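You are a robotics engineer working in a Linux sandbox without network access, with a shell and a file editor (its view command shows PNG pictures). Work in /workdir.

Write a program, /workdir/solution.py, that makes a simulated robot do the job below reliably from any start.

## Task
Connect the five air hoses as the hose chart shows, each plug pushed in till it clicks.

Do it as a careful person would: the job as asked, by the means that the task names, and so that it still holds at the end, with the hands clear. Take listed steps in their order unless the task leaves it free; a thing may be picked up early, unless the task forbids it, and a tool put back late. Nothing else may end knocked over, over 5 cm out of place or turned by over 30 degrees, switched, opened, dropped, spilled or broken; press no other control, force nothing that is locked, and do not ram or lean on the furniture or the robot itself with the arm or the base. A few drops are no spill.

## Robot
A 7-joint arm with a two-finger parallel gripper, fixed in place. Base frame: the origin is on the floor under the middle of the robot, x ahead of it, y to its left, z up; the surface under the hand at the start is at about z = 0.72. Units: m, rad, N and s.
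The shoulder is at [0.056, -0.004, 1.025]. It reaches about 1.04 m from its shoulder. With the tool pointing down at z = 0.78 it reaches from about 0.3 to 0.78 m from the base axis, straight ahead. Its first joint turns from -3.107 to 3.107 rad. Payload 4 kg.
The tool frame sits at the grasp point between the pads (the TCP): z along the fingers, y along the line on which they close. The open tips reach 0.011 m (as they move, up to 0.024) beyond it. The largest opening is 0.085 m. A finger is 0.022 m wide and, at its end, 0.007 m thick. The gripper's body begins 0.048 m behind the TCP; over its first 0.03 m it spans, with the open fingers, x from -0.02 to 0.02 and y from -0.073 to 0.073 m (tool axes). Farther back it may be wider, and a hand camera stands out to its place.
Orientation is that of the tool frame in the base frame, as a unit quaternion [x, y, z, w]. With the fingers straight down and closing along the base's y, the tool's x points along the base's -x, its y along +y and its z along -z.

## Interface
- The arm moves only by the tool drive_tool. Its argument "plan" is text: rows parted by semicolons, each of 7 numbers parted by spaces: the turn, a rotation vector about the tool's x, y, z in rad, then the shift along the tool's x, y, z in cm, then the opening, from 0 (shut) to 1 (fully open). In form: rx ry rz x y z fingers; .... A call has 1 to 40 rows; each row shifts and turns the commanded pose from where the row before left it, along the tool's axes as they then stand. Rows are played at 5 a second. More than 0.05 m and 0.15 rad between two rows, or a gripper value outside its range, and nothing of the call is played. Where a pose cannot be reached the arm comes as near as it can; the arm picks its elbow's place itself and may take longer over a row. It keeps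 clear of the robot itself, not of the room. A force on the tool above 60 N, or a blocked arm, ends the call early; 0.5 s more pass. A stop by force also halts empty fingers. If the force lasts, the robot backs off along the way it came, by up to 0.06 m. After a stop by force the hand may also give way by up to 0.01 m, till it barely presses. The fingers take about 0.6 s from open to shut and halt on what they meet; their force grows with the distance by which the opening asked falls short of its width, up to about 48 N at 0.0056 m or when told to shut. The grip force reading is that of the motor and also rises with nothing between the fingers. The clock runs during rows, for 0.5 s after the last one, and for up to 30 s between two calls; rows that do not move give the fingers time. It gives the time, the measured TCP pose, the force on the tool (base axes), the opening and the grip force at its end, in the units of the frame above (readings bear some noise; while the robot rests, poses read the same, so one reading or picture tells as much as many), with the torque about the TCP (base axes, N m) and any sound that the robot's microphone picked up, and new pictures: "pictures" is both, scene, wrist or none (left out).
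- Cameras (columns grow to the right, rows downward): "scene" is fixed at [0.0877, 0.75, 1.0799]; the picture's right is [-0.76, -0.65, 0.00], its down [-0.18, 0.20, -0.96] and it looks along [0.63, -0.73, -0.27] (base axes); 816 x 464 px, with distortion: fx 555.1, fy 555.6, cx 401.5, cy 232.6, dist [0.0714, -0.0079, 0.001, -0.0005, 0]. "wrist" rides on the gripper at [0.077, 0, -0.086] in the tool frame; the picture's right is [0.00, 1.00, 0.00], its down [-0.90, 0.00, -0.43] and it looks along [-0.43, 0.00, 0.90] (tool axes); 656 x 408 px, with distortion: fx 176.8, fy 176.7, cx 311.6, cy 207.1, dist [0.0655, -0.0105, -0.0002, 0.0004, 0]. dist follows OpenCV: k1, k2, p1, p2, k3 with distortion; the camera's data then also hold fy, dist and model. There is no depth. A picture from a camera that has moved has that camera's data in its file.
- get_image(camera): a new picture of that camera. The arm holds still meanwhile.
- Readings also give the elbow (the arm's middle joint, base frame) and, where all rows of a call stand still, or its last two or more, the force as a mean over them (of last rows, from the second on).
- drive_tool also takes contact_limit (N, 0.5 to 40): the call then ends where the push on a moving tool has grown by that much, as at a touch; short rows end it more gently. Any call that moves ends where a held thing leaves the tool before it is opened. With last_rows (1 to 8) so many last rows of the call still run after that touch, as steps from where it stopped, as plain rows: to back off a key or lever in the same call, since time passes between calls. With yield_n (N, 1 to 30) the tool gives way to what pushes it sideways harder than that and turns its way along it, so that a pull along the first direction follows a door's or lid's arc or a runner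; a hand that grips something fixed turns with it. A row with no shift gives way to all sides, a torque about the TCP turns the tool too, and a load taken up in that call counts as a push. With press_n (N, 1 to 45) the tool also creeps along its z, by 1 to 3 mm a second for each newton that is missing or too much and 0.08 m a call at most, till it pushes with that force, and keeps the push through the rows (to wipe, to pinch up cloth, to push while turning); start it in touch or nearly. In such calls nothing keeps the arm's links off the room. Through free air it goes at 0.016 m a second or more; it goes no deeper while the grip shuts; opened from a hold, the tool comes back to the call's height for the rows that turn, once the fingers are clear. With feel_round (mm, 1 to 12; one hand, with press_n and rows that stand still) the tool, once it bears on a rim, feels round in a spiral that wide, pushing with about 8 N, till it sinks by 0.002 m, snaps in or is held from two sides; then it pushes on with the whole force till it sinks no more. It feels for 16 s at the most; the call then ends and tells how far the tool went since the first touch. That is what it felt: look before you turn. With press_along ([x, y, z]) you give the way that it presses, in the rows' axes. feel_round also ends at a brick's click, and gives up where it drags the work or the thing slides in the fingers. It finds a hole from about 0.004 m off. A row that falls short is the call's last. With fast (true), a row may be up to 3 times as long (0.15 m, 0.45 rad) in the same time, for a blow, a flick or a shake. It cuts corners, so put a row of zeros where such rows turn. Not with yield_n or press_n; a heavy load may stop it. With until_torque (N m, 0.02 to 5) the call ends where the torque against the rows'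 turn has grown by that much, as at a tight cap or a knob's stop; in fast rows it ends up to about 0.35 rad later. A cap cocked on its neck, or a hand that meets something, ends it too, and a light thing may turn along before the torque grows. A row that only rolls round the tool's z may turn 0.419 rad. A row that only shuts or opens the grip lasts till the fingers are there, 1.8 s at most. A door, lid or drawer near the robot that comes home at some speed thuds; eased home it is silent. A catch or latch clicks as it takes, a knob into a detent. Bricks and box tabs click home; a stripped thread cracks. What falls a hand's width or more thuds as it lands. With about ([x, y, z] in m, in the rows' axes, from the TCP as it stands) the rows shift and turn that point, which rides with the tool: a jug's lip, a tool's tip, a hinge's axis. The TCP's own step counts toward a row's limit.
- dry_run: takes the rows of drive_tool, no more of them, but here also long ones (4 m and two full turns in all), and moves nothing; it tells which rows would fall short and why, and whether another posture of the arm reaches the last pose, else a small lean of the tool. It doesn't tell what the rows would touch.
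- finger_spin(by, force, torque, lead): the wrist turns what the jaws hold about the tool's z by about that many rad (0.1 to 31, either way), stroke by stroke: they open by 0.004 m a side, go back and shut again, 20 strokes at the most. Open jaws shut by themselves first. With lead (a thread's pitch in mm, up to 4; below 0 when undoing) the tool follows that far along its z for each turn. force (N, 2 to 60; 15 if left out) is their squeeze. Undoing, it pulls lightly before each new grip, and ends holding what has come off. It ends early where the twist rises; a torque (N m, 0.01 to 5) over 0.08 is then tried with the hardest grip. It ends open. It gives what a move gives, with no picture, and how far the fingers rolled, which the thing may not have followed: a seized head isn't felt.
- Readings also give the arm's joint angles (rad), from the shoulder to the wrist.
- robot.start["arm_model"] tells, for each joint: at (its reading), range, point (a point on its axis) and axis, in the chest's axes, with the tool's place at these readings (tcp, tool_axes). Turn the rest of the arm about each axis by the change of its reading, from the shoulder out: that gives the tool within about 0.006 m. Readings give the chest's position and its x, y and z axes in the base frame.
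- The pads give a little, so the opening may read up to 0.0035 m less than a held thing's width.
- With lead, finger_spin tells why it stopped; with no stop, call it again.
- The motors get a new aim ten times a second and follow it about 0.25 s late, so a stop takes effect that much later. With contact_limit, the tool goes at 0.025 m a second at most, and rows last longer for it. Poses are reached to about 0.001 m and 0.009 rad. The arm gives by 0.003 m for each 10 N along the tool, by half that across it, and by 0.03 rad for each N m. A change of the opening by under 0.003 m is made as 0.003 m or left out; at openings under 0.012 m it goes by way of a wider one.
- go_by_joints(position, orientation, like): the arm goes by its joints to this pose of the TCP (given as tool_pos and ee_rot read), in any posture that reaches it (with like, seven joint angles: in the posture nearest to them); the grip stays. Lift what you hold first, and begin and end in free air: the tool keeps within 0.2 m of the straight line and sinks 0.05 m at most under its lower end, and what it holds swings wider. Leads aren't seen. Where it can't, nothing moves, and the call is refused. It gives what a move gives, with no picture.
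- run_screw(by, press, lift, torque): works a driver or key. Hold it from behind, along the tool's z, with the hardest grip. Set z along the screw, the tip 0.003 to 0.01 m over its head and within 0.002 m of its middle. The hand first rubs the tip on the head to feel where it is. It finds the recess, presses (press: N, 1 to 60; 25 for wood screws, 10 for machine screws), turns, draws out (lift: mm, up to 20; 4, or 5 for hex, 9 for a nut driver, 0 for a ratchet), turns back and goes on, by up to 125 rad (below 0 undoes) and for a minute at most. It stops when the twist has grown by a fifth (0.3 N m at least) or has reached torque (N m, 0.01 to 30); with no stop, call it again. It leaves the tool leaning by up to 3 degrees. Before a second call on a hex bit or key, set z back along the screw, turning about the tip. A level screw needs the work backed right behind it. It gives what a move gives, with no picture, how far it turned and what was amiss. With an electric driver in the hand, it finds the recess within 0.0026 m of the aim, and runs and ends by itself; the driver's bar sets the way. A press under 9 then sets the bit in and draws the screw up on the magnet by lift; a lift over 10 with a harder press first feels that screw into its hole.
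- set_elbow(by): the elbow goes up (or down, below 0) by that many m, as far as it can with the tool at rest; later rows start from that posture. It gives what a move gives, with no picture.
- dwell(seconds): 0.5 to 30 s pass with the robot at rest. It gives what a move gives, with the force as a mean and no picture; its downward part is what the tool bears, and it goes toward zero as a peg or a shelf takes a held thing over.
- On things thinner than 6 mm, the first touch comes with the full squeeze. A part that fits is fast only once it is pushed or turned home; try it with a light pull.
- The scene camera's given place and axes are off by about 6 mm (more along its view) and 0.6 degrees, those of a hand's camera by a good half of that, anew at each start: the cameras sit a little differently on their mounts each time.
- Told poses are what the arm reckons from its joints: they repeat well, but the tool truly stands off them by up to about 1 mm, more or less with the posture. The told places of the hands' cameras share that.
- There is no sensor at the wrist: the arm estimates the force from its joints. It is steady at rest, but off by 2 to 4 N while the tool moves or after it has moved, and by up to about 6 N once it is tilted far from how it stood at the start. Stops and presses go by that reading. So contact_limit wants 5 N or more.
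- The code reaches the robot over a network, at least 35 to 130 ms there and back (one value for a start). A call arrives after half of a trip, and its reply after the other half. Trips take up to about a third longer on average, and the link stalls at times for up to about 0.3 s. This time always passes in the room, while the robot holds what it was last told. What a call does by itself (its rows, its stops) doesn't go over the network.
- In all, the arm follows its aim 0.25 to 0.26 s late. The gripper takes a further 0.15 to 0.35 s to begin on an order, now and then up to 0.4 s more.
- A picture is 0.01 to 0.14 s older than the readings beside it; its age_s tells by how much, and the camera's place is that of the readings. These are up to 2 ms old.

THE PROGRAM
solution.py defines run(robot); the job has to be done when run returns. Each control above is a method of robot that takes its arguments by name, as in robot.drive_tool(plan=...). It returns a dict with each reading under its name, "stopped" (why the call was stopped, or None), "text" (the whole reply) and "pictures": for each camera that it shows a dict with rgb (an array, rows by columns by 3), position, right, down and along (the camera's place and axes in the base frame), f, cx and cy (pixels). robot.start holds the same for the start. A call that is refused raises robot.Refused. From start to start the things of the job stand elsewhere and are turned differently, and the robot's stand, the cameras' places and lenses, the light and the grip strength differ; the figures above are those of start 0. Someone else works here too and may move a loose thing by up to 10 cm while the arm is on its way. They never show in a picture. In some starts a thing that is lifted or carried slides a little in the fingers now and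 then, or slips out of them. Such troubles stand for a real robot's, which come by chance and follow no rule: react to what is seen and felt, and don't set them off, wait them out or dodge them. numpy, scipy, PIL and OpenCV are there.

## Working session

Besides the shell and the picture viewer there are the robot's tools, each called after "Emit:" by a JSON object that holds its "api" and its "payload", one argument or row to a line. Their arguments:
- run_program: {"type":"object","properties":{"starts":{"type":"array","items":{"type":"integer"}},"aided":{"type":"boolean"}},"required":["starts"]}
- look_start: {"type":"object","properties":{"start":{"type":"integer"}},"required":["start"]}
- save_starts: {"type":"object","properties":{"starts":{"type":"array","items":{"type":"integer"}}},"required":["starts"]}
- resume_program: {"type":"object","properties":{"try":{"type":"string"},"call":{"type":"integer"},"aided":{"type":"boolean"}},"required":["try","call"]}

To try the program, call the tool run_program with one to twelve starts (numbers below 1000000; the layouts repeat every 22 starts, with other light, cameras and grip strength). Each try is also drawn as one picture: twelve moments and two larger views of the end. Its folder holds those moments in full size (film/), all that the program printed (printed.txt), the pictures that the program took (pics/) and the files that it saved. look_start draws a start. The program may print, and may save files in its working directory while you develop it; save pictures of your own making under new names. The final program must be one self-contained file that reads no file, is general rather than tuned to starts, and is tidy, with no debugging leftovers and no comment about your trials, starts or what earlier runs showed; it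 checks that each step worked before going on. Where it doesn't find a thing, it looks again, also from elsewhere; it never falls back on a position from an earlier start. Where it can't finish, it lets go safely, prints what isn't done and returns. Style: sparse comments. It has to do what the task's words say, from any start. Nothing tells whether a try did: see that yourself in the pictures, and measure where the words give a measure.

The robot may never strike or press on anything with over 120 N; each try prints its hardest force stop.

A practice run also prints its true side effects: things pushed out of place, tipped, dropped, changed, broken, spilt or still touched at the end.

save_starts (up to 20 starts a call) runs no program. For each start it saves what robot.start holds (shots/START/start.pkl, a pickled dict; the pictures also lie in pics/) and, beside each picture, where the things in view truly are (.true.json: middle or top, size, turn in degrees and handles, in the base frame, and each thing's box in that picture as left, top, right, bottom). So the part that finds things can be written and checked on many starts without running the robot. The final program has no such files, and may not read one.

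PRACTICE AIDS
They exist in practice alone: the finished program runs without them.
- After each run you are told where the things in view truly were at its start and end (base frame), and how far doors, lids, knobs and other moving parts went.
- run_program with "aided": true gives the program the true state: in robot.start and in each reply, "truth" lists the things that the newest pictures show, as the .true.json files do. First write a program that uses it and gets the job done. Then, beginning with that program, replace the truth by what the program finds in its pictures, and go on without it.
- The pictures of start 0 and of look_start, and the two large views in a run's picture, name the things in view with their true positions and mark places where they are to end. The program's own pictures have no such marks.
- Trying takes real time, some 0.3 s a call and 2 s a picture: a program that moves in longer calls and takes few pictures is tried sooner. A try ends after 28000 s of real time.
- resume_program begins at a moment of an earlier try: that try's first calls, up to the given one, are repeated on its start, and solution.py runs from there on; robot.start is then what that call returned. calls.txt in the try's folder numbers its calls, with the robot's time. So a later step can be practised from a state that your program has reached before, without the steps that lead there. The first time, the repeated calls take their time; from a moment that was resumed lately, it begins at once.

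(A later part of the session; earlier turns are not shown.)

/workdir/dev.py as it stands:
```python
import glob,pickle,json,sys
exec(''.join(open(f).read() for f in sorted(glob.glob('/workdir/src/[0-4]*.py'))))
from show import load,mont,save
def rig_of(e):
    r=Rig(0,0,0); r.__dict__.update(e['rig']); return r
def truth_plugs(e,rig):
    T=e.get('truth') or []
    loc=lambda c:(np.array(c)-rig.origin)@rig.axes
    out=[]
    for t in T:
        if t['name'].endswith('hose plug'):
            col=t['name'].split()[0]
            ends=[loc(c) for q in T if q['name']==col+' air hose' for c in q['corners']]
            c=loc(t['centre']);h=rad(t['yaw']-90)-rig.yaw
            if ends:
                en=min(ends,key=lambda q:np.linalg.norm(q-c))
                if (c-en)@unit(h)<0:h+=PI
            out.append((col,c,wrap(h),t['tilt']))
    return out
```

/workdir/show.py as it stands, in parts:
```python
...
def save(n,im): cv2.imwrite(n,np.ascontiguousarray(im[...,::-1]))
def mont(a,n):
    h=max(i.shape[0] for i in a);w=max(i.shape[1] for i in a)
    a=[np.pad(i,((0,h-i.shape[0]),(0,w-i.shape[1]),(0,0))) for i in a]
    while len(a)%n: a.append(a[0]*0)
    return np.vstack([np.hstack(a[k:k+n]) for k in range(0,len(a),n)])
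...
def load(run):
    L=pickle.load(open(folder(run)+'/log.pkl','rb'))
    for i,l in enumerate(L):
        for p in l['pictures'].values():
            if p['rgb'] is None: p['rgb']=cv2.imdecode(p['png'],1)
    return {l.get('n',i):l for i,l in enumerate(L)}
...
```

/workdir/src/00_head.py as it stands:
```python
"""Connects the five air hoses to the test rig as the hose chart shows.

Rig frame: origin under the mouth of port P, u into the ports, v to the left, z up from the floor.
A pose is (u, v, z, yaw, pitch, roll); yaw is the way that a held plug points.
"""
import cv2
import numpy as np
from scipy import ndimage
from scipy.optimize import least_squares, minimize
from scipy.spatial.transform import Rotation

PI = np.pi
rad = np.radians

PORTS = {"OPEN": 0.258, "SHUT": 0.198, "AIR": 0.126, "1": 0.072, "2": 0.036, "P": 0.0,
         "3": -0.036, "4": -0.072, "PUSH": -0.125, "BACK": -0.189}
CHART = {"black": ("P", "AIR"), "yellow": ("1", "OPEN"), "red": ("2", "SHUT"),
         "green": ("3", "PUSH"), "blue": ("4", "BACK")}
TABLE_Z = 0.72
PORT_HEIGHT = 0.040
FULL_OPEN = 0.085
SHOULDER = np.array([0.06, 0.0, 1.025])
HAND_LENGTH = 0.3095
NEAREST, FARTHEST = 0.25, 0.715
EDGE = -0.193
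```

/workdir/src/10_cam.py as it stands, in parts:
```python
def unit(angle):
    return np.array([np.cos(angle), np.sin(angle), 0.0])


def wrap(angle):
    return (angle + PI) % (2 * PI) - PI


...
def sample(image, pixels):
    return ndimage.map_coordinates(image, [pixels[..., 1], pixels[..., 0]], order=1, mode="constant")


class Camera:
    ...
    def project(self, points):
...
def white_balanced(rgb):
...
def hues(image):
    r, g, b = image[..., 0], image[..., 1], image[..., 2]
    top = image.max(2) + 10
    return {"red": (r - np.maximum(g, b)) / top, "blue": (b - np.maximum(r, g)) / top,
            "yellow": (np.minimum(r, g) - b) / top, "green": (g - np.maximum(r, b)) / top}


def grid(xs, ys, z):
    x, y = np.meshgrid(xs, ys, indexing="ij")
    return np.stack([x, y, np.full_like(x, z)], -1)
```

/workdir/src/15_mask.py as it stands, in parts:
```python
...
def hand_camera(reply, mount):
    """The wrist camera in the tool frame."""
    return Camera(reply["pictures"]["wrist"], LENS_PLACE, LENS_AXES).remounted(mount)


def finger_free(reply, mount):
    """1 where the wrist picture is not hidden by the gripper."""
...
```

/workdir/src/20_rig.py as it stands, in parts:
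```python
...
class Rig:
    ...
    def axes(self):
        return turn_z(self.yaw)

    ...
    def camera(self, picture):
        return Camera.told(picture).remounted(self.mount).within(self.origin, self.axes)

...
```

View /workdir/v/a.png

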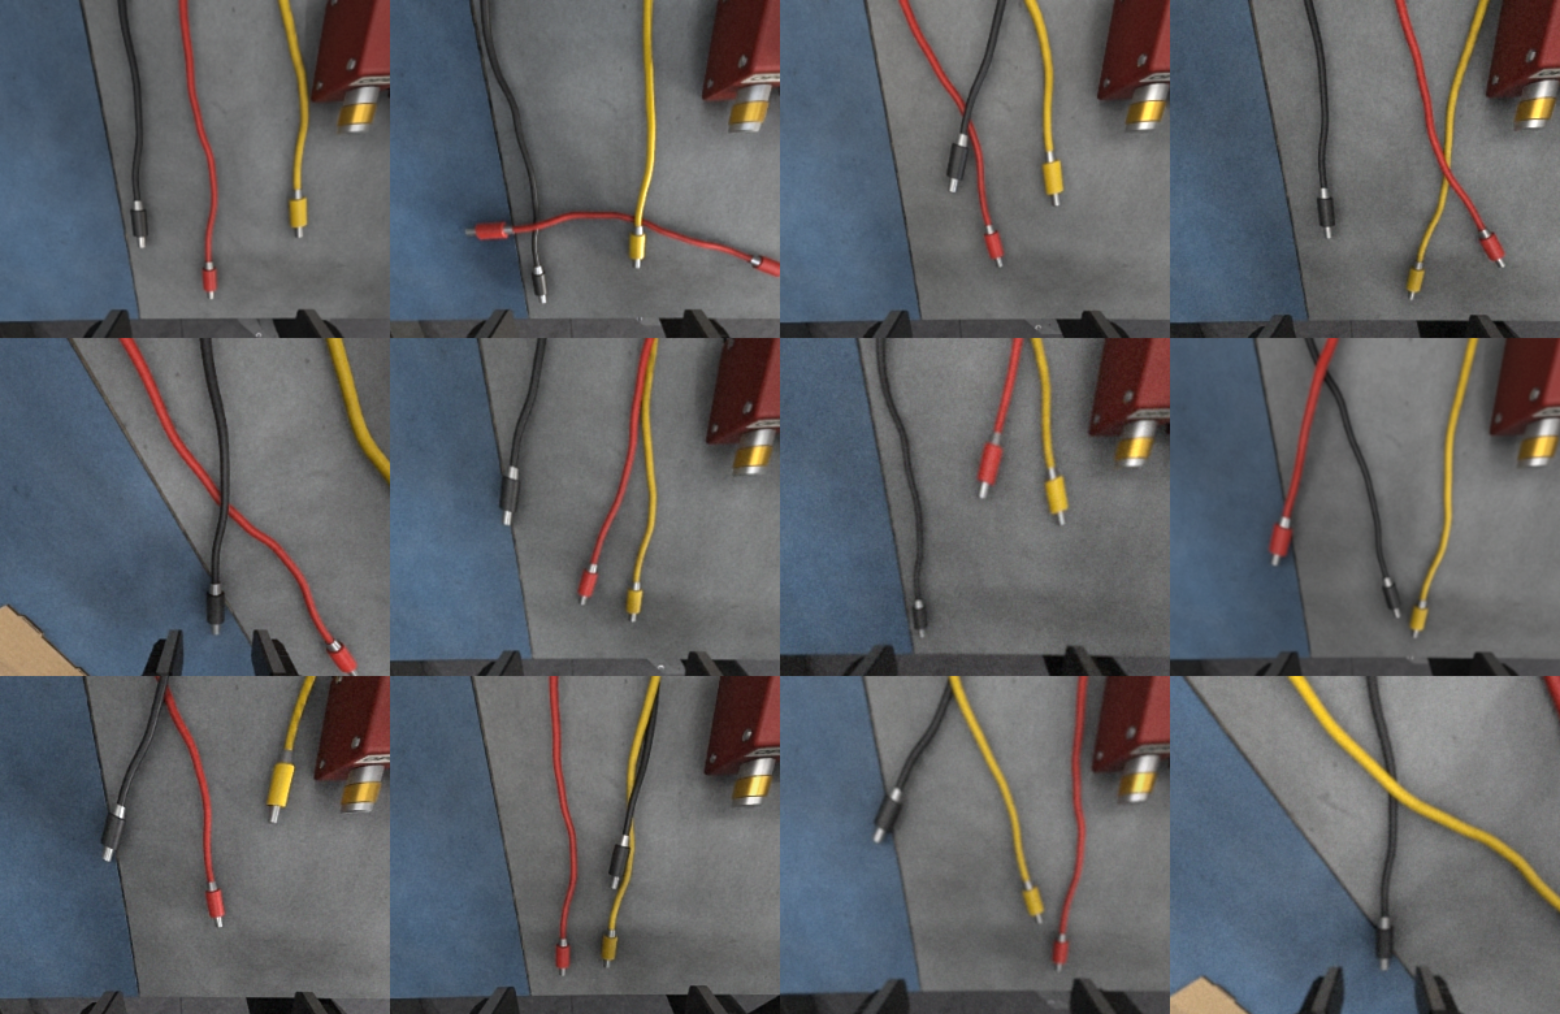

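```bash
cd /workdir; cat > src/30_plug.py <<'EOF'


# A plug's parts along its axis, from its middle: (from, to, radius, radius).
HOSE_END, FERRULE = (-0.040, -0.0235, 0.003, 0.003), (-0.0235, -0.0165, 0.004, 0.0055)
BODY, STEM = (-0.0165, 0.0095, 0.0075, 0.0075), (0.0095, 0.0235, 0.0037, 0.0037)
PLUG_RADIUS, PLUG_TIP = BODY[2], STEM[1]
HUE_RANGE = {"red": (0.08, 0.5), "yellow": (0.08, 0.48), "green": (0.06, 0.32), "blue": (0.08, 0.38)}


def pointing(yaw, pitch=0.0):
    return np.stack(np.broadcast_arrays(np.cos(yaw) * np.cos(pitch), np.sin(yaw) * np.cos(pitch), np.sin(pitch)), -1)


def draw_plug(camera, centre, axis, window, fine=4):
    """The share of each pixel of the window that the hose's end, ferrule, body and stem cover."""
    left, top, width, height = window
    across = np.cross(axis, centre - camera.position)
    across /= np.linalg.norm(across)
    angles = np.linspace(0, 2 * PI, 24, endpoint=False)[:, None]
    ring = np.cos(angles) * across + np.sin(angles) * np.cross(axis, across)
    level = (camera.position - centre) @ axis
    parts = list(enumerate((HOSE_END, FERRULE, BODY, STEM)))
    canvas = np.zeros((height * fine, width * fine, 4), np.uint8)
    for k, (s0, s1, r0, r1) in sorted(parts, key=lambda p: -max(p[1][0] - level, level - p[1][1])):
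        pixels = camera.project(centre + np.r_[s0 * axis + r0 * ring, s1 * axis + r1 * ring])
        corners = np.round(((pixels - [left, top] + 0.5) * fine - 0.5) * 16).astype(np.int32)
        cv2.fillConvexPoly(canvas, cv2.convexHull(corners), (255 * np.eye(4)[k]).tolist(), cv2.LINE_8, 4)
    return cv2.GaussianBlur(cv2.resize(canvas, (width, height), interpolation=cv2.INTER_AREA) / 255, (0, 0), 0.7)


class View:
    """A wrist picture with its camera in the rig frame."""

    def __init__(self, reply, rig):
        self.rig = rig
        self.camera = rig.camera(reply["pictures"]["wrist"])
        self.in_hand = hand_camera(reply, rig.mount)
        self.free = finger_free(reply, rig.mount)
        self.image = white_balanced(self.camera.picture["rgb"])
        hue = hues(self.image)
        self.stains = {colour: np.clip((hue[colour] - low) / (high - low), 0, 1.1)
                       for colour, (low, high) in HUE_RANGE.items()}
        light = np.log(self.image.max(2) + 4)
        rays = self.camera.rays(np.stack(np.mgrid[:light.shape[0], :light.shape[1]][::-1], -1))
        spots = self.camera.position + rays * (rig.table - self.camera.position[2]) / np.minimum(rays[..., 2:], -1e-3)
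        self.on_table = (self.free * (spots[..., 0] > EDGE + 0.002)).astype(np.float32)
        ground = (cv2.GaussianBlur(light * self.on_table, (0, 0), 16)
                  / (cv2.GaussianBlur(self.on_table, (0, 0), 16) + 1e-6))
        grey = np.clip((0.26 - np.max(list(hue.values()), axis=0)) / 0.08, 0, 1)
        self.stains["black"] = np.clip((ground - light) / 0.4, -0.5, 1.1) * grey * self.on_table

    def shows(self, points):
        """Whether neither the gripper nor the rig hides the points."""
        ray = self.camera.position - points
        clear = sample(self.free, self.camera.project(points)) > 0.99
        for height in (0.012, 0.035, 0.06, 0.085):
            above = points + ray * (np.maximum(self.rig.table + height - points[..., 2:], 0) / ray[..., 2:])
            clear &= ~((above[..., 0] > (-0.002 if height == 0.035 else 0.018)) & (above[..., 0] < 0.092)
                       & (above[..., 1] > -0.208) & (above[..., 1] < 0.282))
        return clear

    def likeness(self, colour, centres, yaws):
        """A quick measure of how well plugs lying at these places and headings match the picture."""
        axis, ray = pointing(yaws), centres - self.camera.position
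        across = np.cross(axis, ray)
        width = np.linalg.norm(across, axis=-1, keepdims=True)
        overhang = 0.006 * np.abs((axis * ray).sum(-1, keepdims=True)) / width

        def mean(lengths, widths, outward=0):
            s, w = (a.ravel()[:, None, None] / 1000 for a in np.meshgrid(lengths, widths))
            pixels = self.camera.project(centres + (s + outward * overhang) * axis + w * across / width)
            seen = sample(self.free, pixels) > 0.99
            value = (sample(self.stains[colour], pixels) * seen).sum(0) / np.maximum(seen.sum(0), 1)
            return np.where(seen.mean(0) > 0.4, value, np.nan)

        along = (-13, -7, 0, 6)
        body = np.minimum.reduce([mean(along, [-5]), mean(along, [5]), mean([-13], [-4, 4]), mean([6], [-4, 4])])
        body = 0.5 * (body + mean(along, (-4, 0, 4)))
        flanks = np.nan_to_num(0.5 * (mean(along, [10.5]) + mean(along, [-10.5])))
        ahead = np.nan_to_num(mean((13, 18), (-2, 0, 2), 1))
        hose = np.nan_to_num(mean((-29, -33, -37), (-1.5, 1.5)) - mean((-29, -33, -37), (-6.5, 6.5)))
        neck = np.nan_to_num(mean([-19], (-5, 0, 5), -1))
        return np.nan_to_num(0.8 * body - 0.3 * flanks - 0.3 * ahead - 0.2 * neck + 0.25 * hose, nan=-1)

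    def fit_plug(self, colour, centre, yaw):
        """Fits a lying plug's drawing to the picture: (centre, yaw, share of the pattern explained)."""
        spine = self.camera.project(centre + np.outer([-0.033, 0.023], unit(yaw)))
        margin = int(0.012 * self.camera.focal[0] / ((centre - self.camera.position) @ self.camera.axes[:, 2])) + 1
        low = np.maximum(spine.min(0).astype(int) - margin, 0)
        high = np.minimum(spine.max(0).astype(int) + margin + 1, self.free.shape[::-1])
        if (high - low).min() < 5:
            return centre, yaw, 0.0
        box = np.s_[low[1]:high[1], low[0]:high[0]]
        near = np.zeros(self.free[box].shape, np.uint8)
        cv2.line(near, *(spine - low).astype(int).tolist(), 1, 2 * margin)
        used = (near > 0) & (self.free[box] > 0)
        values = self.stains[colour][box][used]
        if used.sum() < 0.4 * near.sum():
            return centre, yaw, 0.0

        def misfit(x):
            parts = draw_plug(self.camera, centre + [x[0] / 1000, x[1] / 1000, 0], unit(yaw + x[2] / 20),
                              (*low, *(high - low)))[used]
            model = np.c_[parts[:, 0] + parts[:, 2], -parts[:, 1], -parts[:, 3], np.ones(len(parts))]
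            return nnls(model, values + 0.5)[1] ** 2 / (values.var() * len(values) + 1e-6)

        best = minimize(misfit, np.zeros(3), method="Nelder-Mead",
                        options={"initial_simplex": np.r_[np.zeros((1, 3)), 1.5 * np.eye(3)], "xatol": 0.1, "fatol": 0.01})
        return centre + [best.x[0] / 1000, best.x[1] / 1000, 0], wrap(yaw + best.x[2] / 20), 1 - best.fun

    def plugs(self, colour, around, reach):
        """The plugs of that colour that lie near a place, best first, as (centre, yaw, score)."""
        steps = np.arange(-reach, reach, 0.002)
        cells = grid(around[0] + steps, around[1] + steps, self.rig.table + PLUG_RADIUS)
        seen = self.shows(cells) & (cells[..., 0] > EDGE - 0.01)
        flat = sample(self.stains[colour], self.camera.project(cells)) * seen
        blob = ndimage.gaussian_filter(flat, 2) - ndimage.gaussian_filter(flat, 6)
        peaks = np.argwhere((blob == ndimage.maximum_filter(blob, 7)) & (blob > 0.1) & seen)
        rough = []
        for i, j in sorted(peaks, key=lambda p: -blob[tuple(p)])[:30]:
            centre, yaw = cells[i, j], 0.0
            for shifts, turns in ((np.arange(-3, 4) * 0.003, np.arange(24) * rad(15)),
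                                  (np.arange(-2, 3) * 0.0012, np.arange(-2, 3) * rad(5))):
                du, dv, turn = (a.ravel() for a in np.meshgrid(shifts, shifts, turns))
                centres = centre + np.c_[du, dv, 0 * du]
                scores = self.likeness(colour, centres, yaw + turn)
                k = scores.argmax()
                centre, yaw = centres[k], yaw + turn[k]
            rough.append((centre, yaw, scores[k]))
        found = []
        for centre, yaw, likeness in sorted(rough, key=lambda p: -p[2])[:6]:
            if likeness > 0.25 and all(np.linalg.norm(centre - other[0]) > 0.02 for other in found):
                centre, yaw, explained = self.fit_plug(colour, centre, yaw)
                found.append((centre, yaw, explained, likeness))
        return sorted(found, key=lambda p: -p[2])
EOF
sed -i 's/import least_squares, minimize/import least_squares, minimize, nnls/' src/00_head.py
cat > t1.py <<'EOF'
from dev import *
import time,collections
R=collections.defaultdict(list)
t0=time.time()
for s in (0,1,3,5,6,8,10,11,13,17,20,21):
  L=load(f'9.{s}')
  rig=rig_of(L[15]);rig.table=0.7203
  ALL={}
  for e in L.values():
    for q in truth_plugs(e,rig): ALL.setdefault((q[0],tuple(q[1].round(2))),q)
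  for n in range(15,25):
    if n not in L: continue
    e=L[n];V=View(e,rig)
    for col in (('black','red','yellow') if V.camera.position[1]>0 else ('green','blue')):
        P=V.plugs(col,V.camera.position,0.22)
        T=[q for q in ALL.values() if q[0]==col]
        hit=set()
        for c,y,sc,lk in P:
            d=[np.linalg.norm(c-q[1]) for q in T];k=np.argmin(d);q=T[k]
            dist=np.linalg.norm(c-V.camera.position)
            if d[k]<0.012:
                hit.add(k);dy=np.degrees(wrap(y-q[2]))
                R[col].append((1,sc,lk,(c-q[1])@unit(y)*1000,(c-q[1])@unit(y+PI/2)*1000,(dy+90)%180-90,dist,s,n,c[0]))
                if abs(dy)>90 and c[0]<0.05 and abs(wrap(y-PI))>1: print('flip?',s,n,col,c.round(2),round(np.degrees(y)),round(sc,2))
            else: R[col].append((0,sc,lk,c[0],c[1],0,dist,s,n,c[0]))
        for k,q in enumerate(T):
            if k not in hit and q[1][0]<0.05 and V.shows(q[1]+np.outer([-.03,0,.02],unit(q[2]))).all() and np.abs(q[1]-V.camera.position)[:2].max()<0.2: print('miss',s,n,col,q[1].round(2))
print(time.time()-t0)
np.set_printoptions(precision=2,suppress=True,linewidth=150)
for col,a in R.items():
    a=np.array(a);t=a[(a[:,0]==1)&(a[:,9]<0.05)];f=a[a[:,0]==0]
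    print(col,len(t),'true lowest');print(t[np.argsort(t[:,1])][:3,1:]);print(' false highest');print(f[np.argsort(-f[:,1])][:3,1:])
    c=t[t[:,6]<0.2];print(' close err',c[:,3:6].mean(0),c[:,3:6].std(0),'lk',t[:,2].min(),f[:,2].max())
EOF
python3 t1.py
```

```text
flip? 0 18 red [-0.13  0.36  0.73] 3 0.59
flip? 1 16 black [-0.13  0.43  0.73] -22 0.17
miss 1 20 black [-0.14  0.43  0.73]
flip? 8 17 yellow [-0.11  0.33  0.73] 34 0.49
flip? 10 17 red [0.01 0.36 0.73] -13 0.97
flip? 13 16 black [-0.    0.44  0.73] -44 0.19
flip? 17 15 black [-0.03  0.35  0.73] -14 0.37
flip? 17 17 black [-0.03  0.34  0.73] -10 0.46
flip? 20 16 black [-0.06  0.44  0.73] -15 0.2
flip? 21 19 black [-0.    0.44  0.73] 0 0.2
101.66966795921326
black 58 true lowest
[[  0.17   0.61   4.28   5.74 -22.74   0.27   1.    16.    -0.13]
 [  0.19   0.56   5.31   4.8  -16.85   0.24  13.    16.    -0.  ]
 [  0.2    0.6    4.86   2.55 -10.13   0.24  20.    16.    -0.06]]
 false highest
[[ 0.56  0.76  0.09  0.27  0.    0.35  1.   15.    0.09]
 [ 0.56  0.95  0.1   0.21  0.    0.37  8.   15.    0.1 ]
 [ 0.56  0.51 -0.02  0.42  0.    0.24 10.   16.   -0.02]]
 close err [ 0.98 -0.67  0.68] [1.27 1.75 3.52] lk 0.5571519024670125 0.9461311688025791
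red 60 true lowest
[[ 0.59  0.83  4.72 -0.32  0.75  0.24  0.   18.   -0.13]
 [ 0.89  1.15  2.1   0.09  0.09  0.19 11.   17.   -0.05]
 [ 0.9   1.15  0.29  0.58  0.1   0.19 21.   19.   -0.14]]
 false highest
[[ 0.62  0.92  0.03  0.27  0.    0.22  6.   17.    0.03]
 [ 0.62  0.41 -0.09  0.25  0.    0.25  1.   17.   -0.09]
 [ 0.61  0.5   0.19  0.18  0.    0.41 17.   15.    0.19]]
 close err [0.74 0.07 0.86] [1.48 0.59 1.66] lk 0.5493478854497275 0.9241490674741341
yellow 60 true lowest
[[ 0.49  0.63  9.31  1.1  36.05  0.26  8.   17.   -0.11]
 [ 0.82  0.95  1.14  0.44 16.9   0.19  1.   18.   -0.1 ]
 [ 0.85  0.75  0.41 -0.01 15.36  0.37  1.   15.   -0.1 ]]
 false highest
[[ 0.56  0.42 -0.    0.31  0.    0.21  1.   17.   -0.  ]
 [ 0.56  0.34  0.12  0.32  0.    0.35  0.   15.    0.12]
 [ 0.54  0.51 -0.06  0.32  0.    0.18  1.   20.   -0.06]]
 close err [0.56 0.09 2.13] [0.89 0.78 5.75] lk 0.6333049297332765 0.5829740143400463
green 45 true lowest
[[ 0.48  0.69  2.35 -0.63 55.77  0.25 11.   23.   -0.15]
 [ 0.91  1.15  0.64 -0.27 -0.06  0.18  5.   22.   -0.09]
 [ 0.91  1.06  0.78  0.2   0.09  0.19 20.   22.   -0.08]]
 false highest
[[ 0.68  0.3   0.03 -0.41  0.    0.21  0.   23.    0.03]
 [ 0.67  0.3   0.07 -0.41  0.    0.27  3.   21.    0.07]
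 [ 0.65  0.3   0.03 -0.41  0.    0.23  8.   23.    0.03]]
 close err [ 0.41 -0.16  0.08] [0.92 0.81 0.62] lk 0.6862738990783692 0.5295556417666376
blue 43 true lowest
[[ 0.88  0.94  0.37 -0.56 -0.19  0.24  1.   22.   -0.1 ]
 [ 0.91  0.99 -0.4  -0.52  0.48  0.25  8.   21.   -0.1 ]
 [ 0.91  0.82  0.32 -0.33 -0.12  0.37  1.   21.   -0.1 ]]
 false highest
[[ 0.69  0.44  0.04 -0.2   0.    0.25 10.   21.    0.04]
 [ 0.67  0.41  0.04 -0.2   0.    0.19  6.   23.    0.04]
 [ 0.66  0.58  0.04 -0.19  0.    0.2   3.   23.    0.04]]
 close err [0.69 0.12 0.18] [1.04 0.93 0.36] lk 0.821817617956549 0.7331846184200711
```

```bash
cd /workdir; python3 - <<'EOF'
s=open('src/30_plug.py').read()
a=s.index('        rough = []');
s=s[:a]+'''        rough = []
        for i, j in sorted(peaks, key=lambda p: -blob[tuple(p)])[:30]:
            du, dv, yaws = (a.ravel() for a in np.meshgrid(*[np.arange(-3, 4) * 0.0025] * 2, np.arange(30) * rad(12)))
            centres = cells[i, j] + np.c_[du, dv, 0 * du]
            scores = self.likeness(colour, centres, yaws)
            for _ in range(3):
                k = scores.argmax()
                rough.append((scores[k], centres[k], yaws[k]))
                scores[np.abs(wrap(yaws - yaws[k])) < rad(50)] = -1
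        fitted = [self.fit_plug(colour, centre, yaw)
                  for score, centre, yaw in sorted(rough, key=lambda p: -p[0])[:12] if score > 0.3]
        found = []
        for plug in sorted(fitted, key=lambda p: -p[2]):
            if all(np.linalg.norm(plug[0] - other[0]) > 0.02 for other in found):
                found.append(plug)
        return found
'''
open('src/30_plug.py','w').write(s)
s=open('t1.py').read()
s=s.replace("for c,y,sc,lk in P:","for c,y,sc in P:\n            lk=V.likeness(col,c[None],np.array([y]))[0]")
s=s.replace("[:3,1:]","[:(12 if col=='black' else 2),1:]")
open('t1.py','w').write(s)
EOF
python3 t1.py
```

```text
flip? 0 15 yellow [-0.06  0.27  0.73] 12 0.98
flip? 0 16 red [-0.13  0.36  0.73] 2 0.97
flip? 0 16 yellow [-0.06  0.27  0.73] 12 0.98
flip? 0 17 yellow [-0.06  0.27  0.73] 12 0.95
flip? 0 18 yellow [-0.06  0.27  0.73] 11 0.97
flip? 0 19 yellow [-0.06  0.27  0.73] 12 0.99
flip? 0 20 green [-0.01 -0.24  0.73] -15 0.99
flip? 0 20 blue [-0.14 -0.36  0.73] 23 0.97
flip? 0 21 blue [-0.14 -0.36  0.73] 25 0.96
flip? 0 23 blue [-0.14 -0.36  0.73] 25 0.98
flip? 1 15 yellow [-0.09  0.32  0.73] -2 0.89
flip? 1 16 red [-0.12  0.18  0.73] 68 0.97
flip? 1 16 yellow [-0.09  0.32  0.73] 1 0.92
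flip? 1 17 red [-0.12  0.18  0.73] 70 0.45
flip? 1 18 red [-0.12  0.18  0.73] 68 0.98
flip? 1 18 yellow [-0.09  0.32  0.73] 0 0.89
flip? 1 19 red [-0.12  0.18  0.73] 69 0.98
miss 1 20 black [-0.14  0.43  0.73]
flip? 1 20 yellow [-0.09  0.32  0.73] -2 0.97
flip? 1 21 green [-0.02 -0.35  0.73] 5 0.95
flip? 1 21 blue [-0.09 -0.31  0.73] -13 0.95
flip? 1 22 green [-0.02 -0.35  0.73] 2 0.99
flip? 1 23 green [-0.02 -0.35  0.73] 4 0.93
flip? 1 24 blue [-0.09 -0.31  0.73] -13 0.96
flip? 3 15 red [-0.09  0.36  0.73] 15 0.98
flip? 3 16 black [-0.01  0.39  0.73] -61 0.56
flip? 3 16 red [-0.09  0.36  0.73] 15 0.99
flip? 3 16 yellow [-0.03  0.31  0.73] 15 0.99
flip? 3 17 yellow [-0.03  0.31  0.73] 14 0.95
flip? 3 18 yellow [-0.03  0.31  0.73] 14 0.96
flip? 3 19 red [-0.09  0.36  0.73] 15 0.97
flip? 3 19 yellow [-0.03  0.31  0.73] 15 0.99
flip? 3 20 green [ 0.02 -0.34  0.73] 16 0.99
flip? 3 20 blue [-0.06 -0.28  0.73] -10 0.99
flip? 3 23 blue [-0.06 -0.29  0.73] -10 0.97
flip? 5 15 red [-0.09  0.25  0.73] 34 0.99
flip? 5 17 black [-0.06  0.41  0.73] -2 0.66
flip? 5 21 green [-0.08 -0.37  0.73] 5 0.99
flip? 5 22 blue [-0.02 -0.31  0.73] 7 0.99
flip? 6 15 red [-0.12  0.38  0.73] 9 0.98
flip? 6 15 yellow [-0.12  0.3   0.73] 4 0.96
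flip? 6 16 red [-0.12  0.38  0.73] 9 0.98
flip? 6 17 black [-0.02  0.45  0.73] -30 0.81
flip? 6 18 red [-0.12  0.38  0.73] 9 0.98
flip? 6 18 yellow [-0.12  0.3   0.73] 6 0.97
flip? 6 20 green [-0.09 -0.33  0.73] 20 0.98
flip? 6 20 blue [-0.09 -0.26  0.73] -10 0.98
flip? 6 21 green [-0.09 -0.33  0.73] 24 0.98
flip? 6 21 blue [-0.09 -0.26  0.73] -11 0.99
flip? 6 22 green [-0.09 -0.33  0.73] 23 0.97
flip? 6 23 green [-0.09 -0.33  0.73] 24 0.95
flip? 6 23 blue [-0.09 -0.26  0.73] -11 0.97
flip? 8 15 red [-0.09  0.38  0.73] -19 0.97
flip? 8 15 yellow [-0.11  0.33  0.73] -1 0.94
flip? 8 16 yellow [-0.11  0.33  0.73] -4 0.96
miss 8 17 black [-0.01  0.44  0.73]
flip? 8 17 yellow [-0.1   0.33  0.73] 34 0.57
flip? 8 18 black [-0.    0.43  0.73] -64 0.32
flip? 8 18 red [-0.09  0.38  0.73] -16 0.98
flip? 8 19 red [-0.09  0.38  0.73] -15 0.97
flip? 8 21 green [-0.   -0.24  0.73] 4 0.99
flip? 10 16 red [0.01 0.36 0.73] -16 0.99
flip? 10 18 red [0.01 0.36 0.73] -16 0.98
flip? 10 19 red [0.01 0.36 0.73] -16 0.98
flip? 10 19 yellow [-0.01  0.3   0.73] 20 0.97
flip? 10 20 blue [-0.11 -0.28  0.73] 0 0.97
flip? 10 21 blue [-0.11 -0.28  0.73] 0 0.97
flip? 10 23 blue [-0.11 -0.28  0.73] 1 0.97
flip? 11 15 red [-0.05  0.45  0.73] -26 0.96
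flip? 11 17 yellow [-0.13  0.32  0.73] -6 0.95
flip? 11 19 red [-0.05  0.45  0.73] -23 0.98
flip? 11 20 blue [-0.05 -0.25  0.73] -16 0.98
flip? 11 22 green [-0.14 -0.36  0.73] -5 0.98
flip? 11 23 blue [-0.05 -0.25  0.73] -16 0.98
flip? 13 15 red [-0.07  0.36  0.73] 14 0.96
flip? 13 16 black [-0.    0.45  0.73] 7 0.32
flip? 13 17 black [-0.    0.45  0.73] 3 0.49
flip? 13 17 red [-0.07  0.36  0.73] 11 0.93
flip? 13 19 red [-0.07  0.36  0.73] 11 0.95
flip? 13 20 green [-0.05 -0.33  0.73] -4 0.93
flip? 13 20 blue [-0.01 -0.28  0.73] -3 0.97
flip? 13 21 green [-0.05 -0.33  0.73] 0 0.98
flip? 13 21 blue [-0.01 -0.28  0.73] -2 0.99
flip? 13 22 green [-0.05 -0.33  0.73] -1 0.95
flip? 13 22 blue [-0.01 -0.28  0.73] -2 0.98
flip? 13 23 blue [-0.01 -0.28  0.73] -1 0.95
flip? 17 16 black [-0.03  0.34  0.73] -9 0.71
flip? 17 16 red [-0.13  0.4   0.73] -5 0.98
flip? 17 16 yellow [-0.12  0.35  0.73] -8 0.95
flip? 17 17 black [-0.03  0.34  0.73] -12 0.75
flip? 17 19 black [-0.03  0.34  0.73] -6 0.55
flip? 17 20 green [-0.01 -0.22  0.73] -24 0.99
flip? 17 20 blue [-0.13 -0.29  0.73] 4 0.97
flip? 20 15 red [-0.06  0.38  0.73] -2 0.97
flip? 20 15 yellow [-0.08  0.32  0.73] -14 0.95
flip? 20 16 red [-0.06  0.38  0.73] -2 0.99
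flip? 20 16 yellow [-0.08  0.32  0.73] -13 0.97
flip? 20 17 black [-0.06  0.44  0.73] 9 0.61
miss 20 18 black [-0.06  0.43  0.73]
flip? 20 18 red [-0.06  0.38  0.73] -2 0.98
flip? 20 19 red [-0.06  0.38  0.73] -3 0.97
flip? 20 19 yellow [-0.08  0.32  0.73] -13 0.97
flip? 20 20 green [-0.08 -0.34  0.73] -1 0.97
flip? 20 20 blue [-0.13 -0.2   0.73] 17 0.98
flip? 20 21 blue [-0.13 -0.2   0.73] 17 0.98
flip? 20 22 green [-0.08 -0.34  0.73] -1 0.97
flip? 20 23 green [-0.08 -0.34  0.73] 1 0.99
flip? 20 23 blue [-0.13 -0.2   0.73] 16 0.97
flip? 21 15 red [-0.13  0.28  0.73] 0 0.96
flip? 21 15 yellow [-0.07  0.32  0.73] 20 0.96
flip? 21 16 yellow [-0.07  0.32  0.73] 21 0.98
flip? 21 17 yellow [-0.07  0.32  0.73] 21 0.95
flip? 21 18 red [-0.13  0.28  0.73] 2 0.97
flip? 21 20 green [-0.12 -0.36  0.73] -3 0.96
flip? 21 21 blue [-0.14 -0.18  0.73] -13 0.96
flip? 21 23 blue [-0.14 -0.18  0.73] -15 0.97
185.7840554714203
black 56 true lowest
[[  0.32   0.52   8.01   3.3   33.65   0.24  13.    16.    -0.  ]
 [  0.32   0.27  10.62   2.43 -45.87   0.2    8.    18.    -0.  ]
 [  0.33   0.33   1.13   0.54   0.94   0.18  13.    19.    -0.01]
 [  0.34   0.54  -0.94  -5.78  22.86   0.27   1.    16.    -0.14]
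 [  0.34   0.6    0.58  -0.8   -0.55   0.19   8.    19.    -0.01]
 [  0.35   0.81   1.42  -1.73  -5.52   0.21   5.    19.    -0.06]
 [  0.36   0.3   -3.2    1.14 -72.     0.24   0.    18.    -0.07]
 [  0.37   0.56   0.98  -0.01  -0.47   0.25  20.    16.    -0.06]
 [  0.38   0.16  -5.69   3.78 -58.83   0.24  21.    19.    -0.01]
 [  0.4    0.46   0.91  -3.19  -6.06   0.2   20.    19.    -0.06]
 [  0.42   0.54  -2.15  -5.27  25.05   0.4    1.    15.    -0.14]
 [  0.42   0.67  -1.19   1.55  -0.53   0.18   0.    19.    -0.07]]
 false highest
[[ 0.82  0.68  0.19  0.16  0.    0.41 13.   15.    0.19]
 [ 0.65  0.36  0.05  0.4   0.    0.24  6.   16.    0.05]
 [ 0.63  0.47  0.09  0.27  0.    0.35  8.   15.    0.09]
 [ 0.63  0.29  0.07  0.41  0.    0.24  8.   16.    0.07]
 [ 0.6   0.45  0.15  0.19  0.    0.39  5.   15.    0.15]
 [ 0.56  0.78  0.1   0.21  0.    0.37  8.   15.    0.1 ]
 [ 0.56  0.74  0.09  0.27  0.    0.35  5.   15.    0.09]
 [ 0.55  0.62  0.09  0.27  0.    0.35  1.   15.    0.09]
 [ 0.55  0.6   0.09  0.27  0.    0.35 10.   15.    0.09]
 [ 0.54  0.33 -0.1   0.3   0.    0.2  21.   18.   -0.1 ]
 [ 0.54  0.6  -0.03  0.41  0.    0.17  5.   17.   -0.03]
 [ 0.54  0.41  0.04  0.41  0.    0.24 21.   16.    0.04]]
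 close err [1.91 0.34 2.45] [2.79 1.99 7.72] lk -1.0 0.7781078298886617
red 61 true lowest
[[ 0.45  0.43  1.31 -0.83  6.72  0.3   1.   17.   -0.12]
 [ 0.83  0.82 -1.3   0.47  0.65  0.24  0.   18.   -0.14]]
 false highest
[[ 0.94  0.12  0.06  0.28  0.    0.23  0.   17.    0.06]
 [ 0.92 -1.    0.19  0.18  0.    0.4  17.   15.    0.19]]
 close err [2.95 0.19 0.87] [2.43 0.58 1.46] lk -1.0 0.7721569071213403
yellow 60 true lowest
[[ 0.57  0.38 11.8   0.15 35.7   0.26  8.   17.   -0.1 ]
 [ 0.89  0.54  4.45 -0.08 14.52  0.19  1.   18.   -0.09]]
 false highest
[[ 0.76 -1.   -0.06  0.32  0.    0.18  1.   20.   -0.06]
 [ 0.67  0.25  0.05  0.31  0.    0.17 10.   18.    0.05]]
 close err [2.97 0.12 1.97] [2.3  0.76 5.04] lk 0.3836302631431156 0.6803555523355802
green 45 true lowest
[[ 0.93  1.08 -0.2  -0.87 -0.77  0.19 10.   22.   -0.06]
 [ 0.93  0.55  5.11  0.86 -3.56  0.36 13.   20.   -0.05]]
 false highest
[[ 0.74  0.22  0.18 -0.42  0.    0.38 11.   20.    0.18]
 [ 0.67  0.22  0.17 -0.29  0.    0.36 17.   20.    0.17]]
 close err [ 2.07 -0.45  0.22] [2.22 0.73 0.85] lk -1.0 0.47327266534169515
blue 43 true lowest
[[ 0.89  0.88  0.36 -0.58 -0.3   0.24  1.   22.   -0.1 ]
 [ 0.95  0.52  5.07  0.48  0.32  0.37  1.   21.   -0.09]]
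 false highest
[[ 0.76  0.37  0.05 -0.2   0.    0.2   8.   23.    0.05]
 [ 0.67  0.31  0.04 -0.2   0.    0.25  6.   21.    0.04]]
 close err [ 3.83 -0.07 -0.39] [2.14 0.9  0.55] lk 0.5207023710012437 0.5944344352309905
```

```bash
cd /workdir; python3 - <<'EOF'
s=open('src/30_plug.py').read()
s=s.replace('''            return nnls(model, values + 0.5)[1] ** 2 / (values.var() * len(values) + 1e-6)''','''            return np.mean((model @ nnls(model, values + 0.5)[0] - values - 0.5) ** 2) / (values.var() + 1e-6)''')
open('src/30_plug.py','w').write(s)
s=open('t1.py').read()
s=s.replace("if abs(dy)>90 and c[0]<0.05 and abs(wrap(y-PI))>1:","if abs(dy)>90 and c[0]<0.05 and abs(wrap(y-PI))>1.3 and c[1]>0.26:")
s=s.replace("12 if col","7 if col")
open('t1.py','w').write(s)
EOF
python3 t1.py | tail -45
```

```text
black 56 true lowest
[[  0.32   0.52   8.01   3.3   33.65   0.24  13.    16.    -0.  ]
 [  0.32   0.27  10.62   2.43 -45.87   0.2    8.    18.    -0.  ]
 [  0.33   0.33   1.13   0.54   0.94   0.18  13.    19.    -0.01]
 [  0.34   0.54  -0.94  -5.78  22.86   0.27   1.    16.    -0.14]
 [  0.34   0.6    0.58  -0.8   -0.55   0.19   8.    19.    -0.01]
 [  0.35   0.81   1.42  -1.73  -5.52   0.21   5.    19.    -0.06]
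 [  0.36   0.3   -3.2    1.14 -72.     0.24   0.    18.    -0.07]]
 false highest
[[ 0.82  0.68  0.19  0.16  0.    0.41 13.   15.    0.19]
 [ 0.65  0.36  0.05  0.4   0.    0.24  6.   16.    0.05]
 [ 0.63  0.47  0.09  0.27  0.    0.35  8.   15.    0.09]
 [ 0.63  0.29  0.07  0.41  0.    0.24  8.   16.    0.07]
 [ 0.6   0.45  0.15  0.19  0.    0.39  5.   15.    0.15]
 [ 0.56  0.78  0.1   0.21  0.    0.37  8.   15.    0.1 ]
 [ 0.56  0.74  0.09  0.27  0.    0.35  5.   15.    0.09]]
 close err [1.91 0.34 2.45] [2.79 1.99 7.72] lk -1.0 0.7781078298886617
red 61 true lowest
[[ 0.45  0.43  1.31 -0.83  6.72  0.3   1.   17.   -0.12]
 [ 0.83  0.82 -1.3   0.47  0.65  0.24  0.   18.   -0.14]]
 false highest
[[ 0.94  0.12  0.06  0.28  0.    0.23  0.   17.    0.06]
 [ 0.92 -1.    0.19  0.18  0.    0.4  17.   15.    0.19]]
 close err [2.95 0.19 0.87] [2.43 0.58 1.46] lk -1.0 0.7721569071213403
yellow 60 true lowest
[[ 0.57  0.38 11.8   0.15 35.7   0.26  8.   17.   -0.1 ]
 [ 0.89  0.54  4.45 -0.08 14.52  0.19  1.   18.   -0.09]]
 false highest
[[ 0.76 -1.   -0.06  0.32  0.    0.18  1.   20.   -0.06]
 [ 0.67  0.25  0.05  0.31  0.    0.17 10.   18.    0.05]]
 close err [2.97 0.12 1.97] [2.3  0.76 5.04] lk 0.3836302631431156 0.6803555523355802
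green 45 true lowest
[[ 0.93  1.08 -0.2  -0.87 -0.77  0.19 10.   22.   -0.06]
 [ 0.93  0.55  5.11  0.86 -3.56  0.36 13.   20.   -0.05]]
 false highest
[[ 0.74  0.22  0.18 -0.42  0.    0.38 11.   20.    0.18]
 [ 0.67  0.22  0.17 -0.29  0.    0.36 17.   20.    0.17]]
 close err [ 2.07 -0.45  0.22] [2.22 0.73 0.85] lk -1.0 0.47327266534169515
blue 43 true lowest
[[ 0.89  0.88  0.36 -0.58 -0.3   0.24  1.   22.   -0.1 ]
 [ 0.95  0.52  5.07  0.48  0.32  0.37  1.   21.   -0.09]]
 false highest
[[ 0.76  0.37  0.05 -0.2   0.    0.2   8.   23.    0.05]
 [ 0.67  0.31  0.04 -0.2   0.    0.25  6.   21.    0.04]]
 close err [ 3.83 -0.07 -0.39] [2.14 0.9  0.55] lk 0.5207023710012437 0.5944344352309905
```

```bash
cd /workdir; cat > t3.py <<'EOF'
from dev import *
out=[]
for s,n,col in (('9.0',19,'yellow'),('9.0',19,'black'),('9.13',19,'black'),('9.8',19,'black'),('9.5',19,'black'),('9.20',19,'black'),('9.0',17,'black'),('9.13',17,'black')):
    L=load(s);e=L[n];rig=rig_of(e);rig.table=0.7203;V=View(e,rig)
    q=min([q for q in truth_plugs(L[15],rig) if q[0]==col],key=lambda q:q[1][0])
    h=PI+(q[2]+PI/2)%PI-PI/2
    p=V.camera.project(q[1]).astype(int);w=(p[0]-25,p[1]-45,50,80);box=np.s_[w[1]:w[1]+80,w[0]:w[0]+50]
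    D=draw_plug(V.camera,q[1],unit(h),w)
    g=lambda a:np.repeat(np.clip(a*170+85,0,255)[...,None],3,2)
    out.append(np.vstack([np.clip(V.image[box]*1.8,0,255),g(V.stains[col][box]),g(D[...,0]+D[...,2]-0.4*D[...,1]-0.4*D[...,3])]).astype(np.uint8))
save('v/a.png',cv2.resize(mont(out,8),None,fx=3.2,fy=3.2,interpolation=cv2.INTER_NEAREST))
EOF
python3 t3.py
```

```text
(no output)
```

View /workdir/v/a.png

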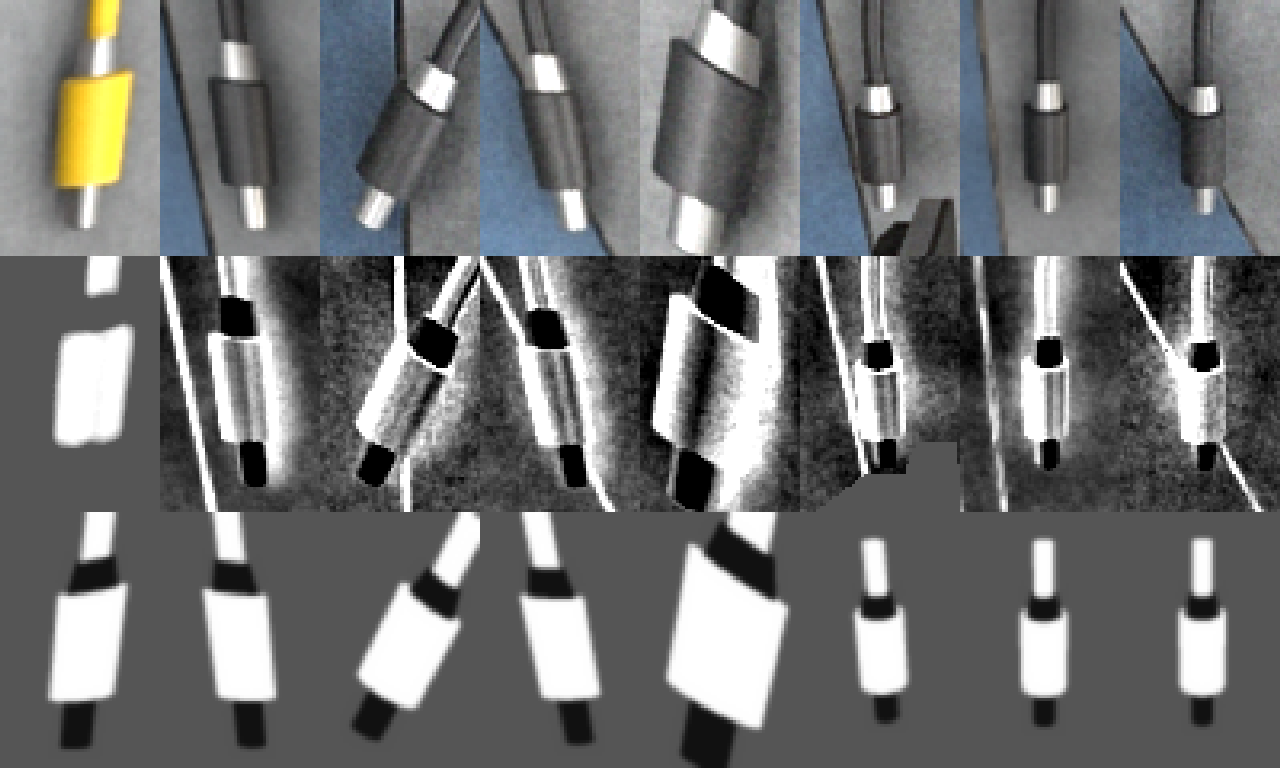

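```bash
cd /workdir; cat > t4.py <<'EOF'
from dev import *
L=load('9.0');e=L[19];rig=rig_of(e);rig.table=0.7203;V=View(e,rig)
c=np.array([-0.0657,0.267,0.7278])
for y in (rad(191),rad(11)): print(V.fit_plug('yellow',c,y))
print(V.plugs('yellow',c,0.05))
print([q for q in truth_plugs(e,rig) if q[0]=='yellow'])
EOF
python3 t4.py
```

```text
(array([-0.06290523,  0.27293817,  0.7278    ]), np.float64(-2.9427290383416214), np.float64(0.975769748734156))
(array([-0.05759607,  0.27432281,  0.7278    ]), np.float64(-0.17086261555812188), np.float64(0.7368171493259374))
[(array([-0.05643464,  0.27421759,  0.7278    ]), np.float64(0.2026129076019032), np.float64(0.9910691510412737)), (array([-0.01701668,  0.28013774,  0.7278    ]), np.float64(-0.2742202061844443), np.float64(0.519696583056828))]
[('yellow', array([-0.06398063,  0.27359493,  0.727     ]), np.float64(-2.949874983824154), 90), ('yellow', array([0.2270352 , 0.33251678, 0.727     ]), np.float64(0.1917176697656391), 90)]
```

```bash
cd /workdir; cat > t4.py <<'EOF'
import dev
from dev import *
res=[]
for s in (0,3,5,6,8,10,13,20,21):
  L=load(f'9.{s}');rig=rig_of(L[15]);rig.table=0.7203
  T=truth_plugs(L[15],rig)+truth_plugs(L[20],rig)
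  for n in (17,18,19,22,23):
    V=View(L[n],rig)
    for col,c,h,t in T:
        if np.linalg.norm(c-V.camera.position)>0.2 or abs(t-90)>1 or c[0]>0.03 or not V.shows(c+np.outer([-.035,.03],unit(h))).all() : continue
        h=PI+(h+PI/2)%PI-PI/2;c=np.r_[c[:2],0.7278]
        if abs(wrap(h-PI))>0.6: continue
        p=V.camera.project(c+np.outer([-.03,.03],unit(h)));low=np.maximum(p.min(0).astype(int)-12,0);high=p.max(0).astype(int)+12
        box=np.s_[low[1]:high[1],low[0]:high[0]]
        im=V.image[box]
        if im.shape[:2]!=tuple((high-low)[::-1]): continue
        def f(x):
            dev.BODY=(-x[3]/1e3,x[4]/1e3,x[5]/1e3,x[5]/1e3);dev.FERRULE=(-x[6]/1e3,-x[3]/1e3,x[7]/1e3,x[8]/1e3);dev.HOSE_END=(-.06,-x[6]/1e3,.003,.003);dev.STEM=(x[4]/1e3,x[9]/1e3,x[10]/1e3,x[10]/1e3)
            D=draw_plug(V.camera,c+x[1]/1e3*unit(h+PI/2),unit(h+x[2]/20),(*low,*(high-low)),6).reshape(-1,4)
            A=np.c_[D,np.ones(len(D))];y=im.reshape(-1,3)
            return np.mean((A@np.linalg.lstsq(A,y,rcond=None)[0]-y)**2)
        x0=np.array([0,0,0,15.5,9.5,7.3,24,3.7,5,23,3.2])
        r=minimize(f,x0,method='Nelder-Mead',options=dict(initial_simplex=np.r_[x0[None],x0+0.8*np.eye(11)],maxfev=500))
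        x=r.x;res.append((col=='black',x[3],x[3]+x[4],x[5],x[6]-x[3],x[7],x[8],x[9]-x[4],x[10],x[9]+x[6]))
res=np.array(res);np.set_printoptions(precision=2,suppress=True)
print('rear, bodylen, r, ferrule len, r0, r1, stem len, stem r, total')
for b in (0,1): a=res[res[:,0]==b,1:];print(len(a),np.median(a,0),np.percentile(a,75,axis=0)-np.percentile(a,25,axis=0))
EOF
time python3 t4.py
```

```text
rear, bodylen, r, ferrule len, r0, r1, stem len, stem r, total
98 [14.46 24.87  7.05  9.04  1.53  2.89 13.95  1.86 48.27] [1.49 1.46 1.12 1.25 1.04 1.25 1.73 0.64 1.72]
20 [14.75 24.47  9.08  8.45  2.11  3.29 14.52  1.64 46.97] [1.14 0.95 0.75 0.35 0.55 0.37 1.86 0.78 1.2 ]
real	0m43.532s
user	0m47.873s
sys	0m0.334s
```

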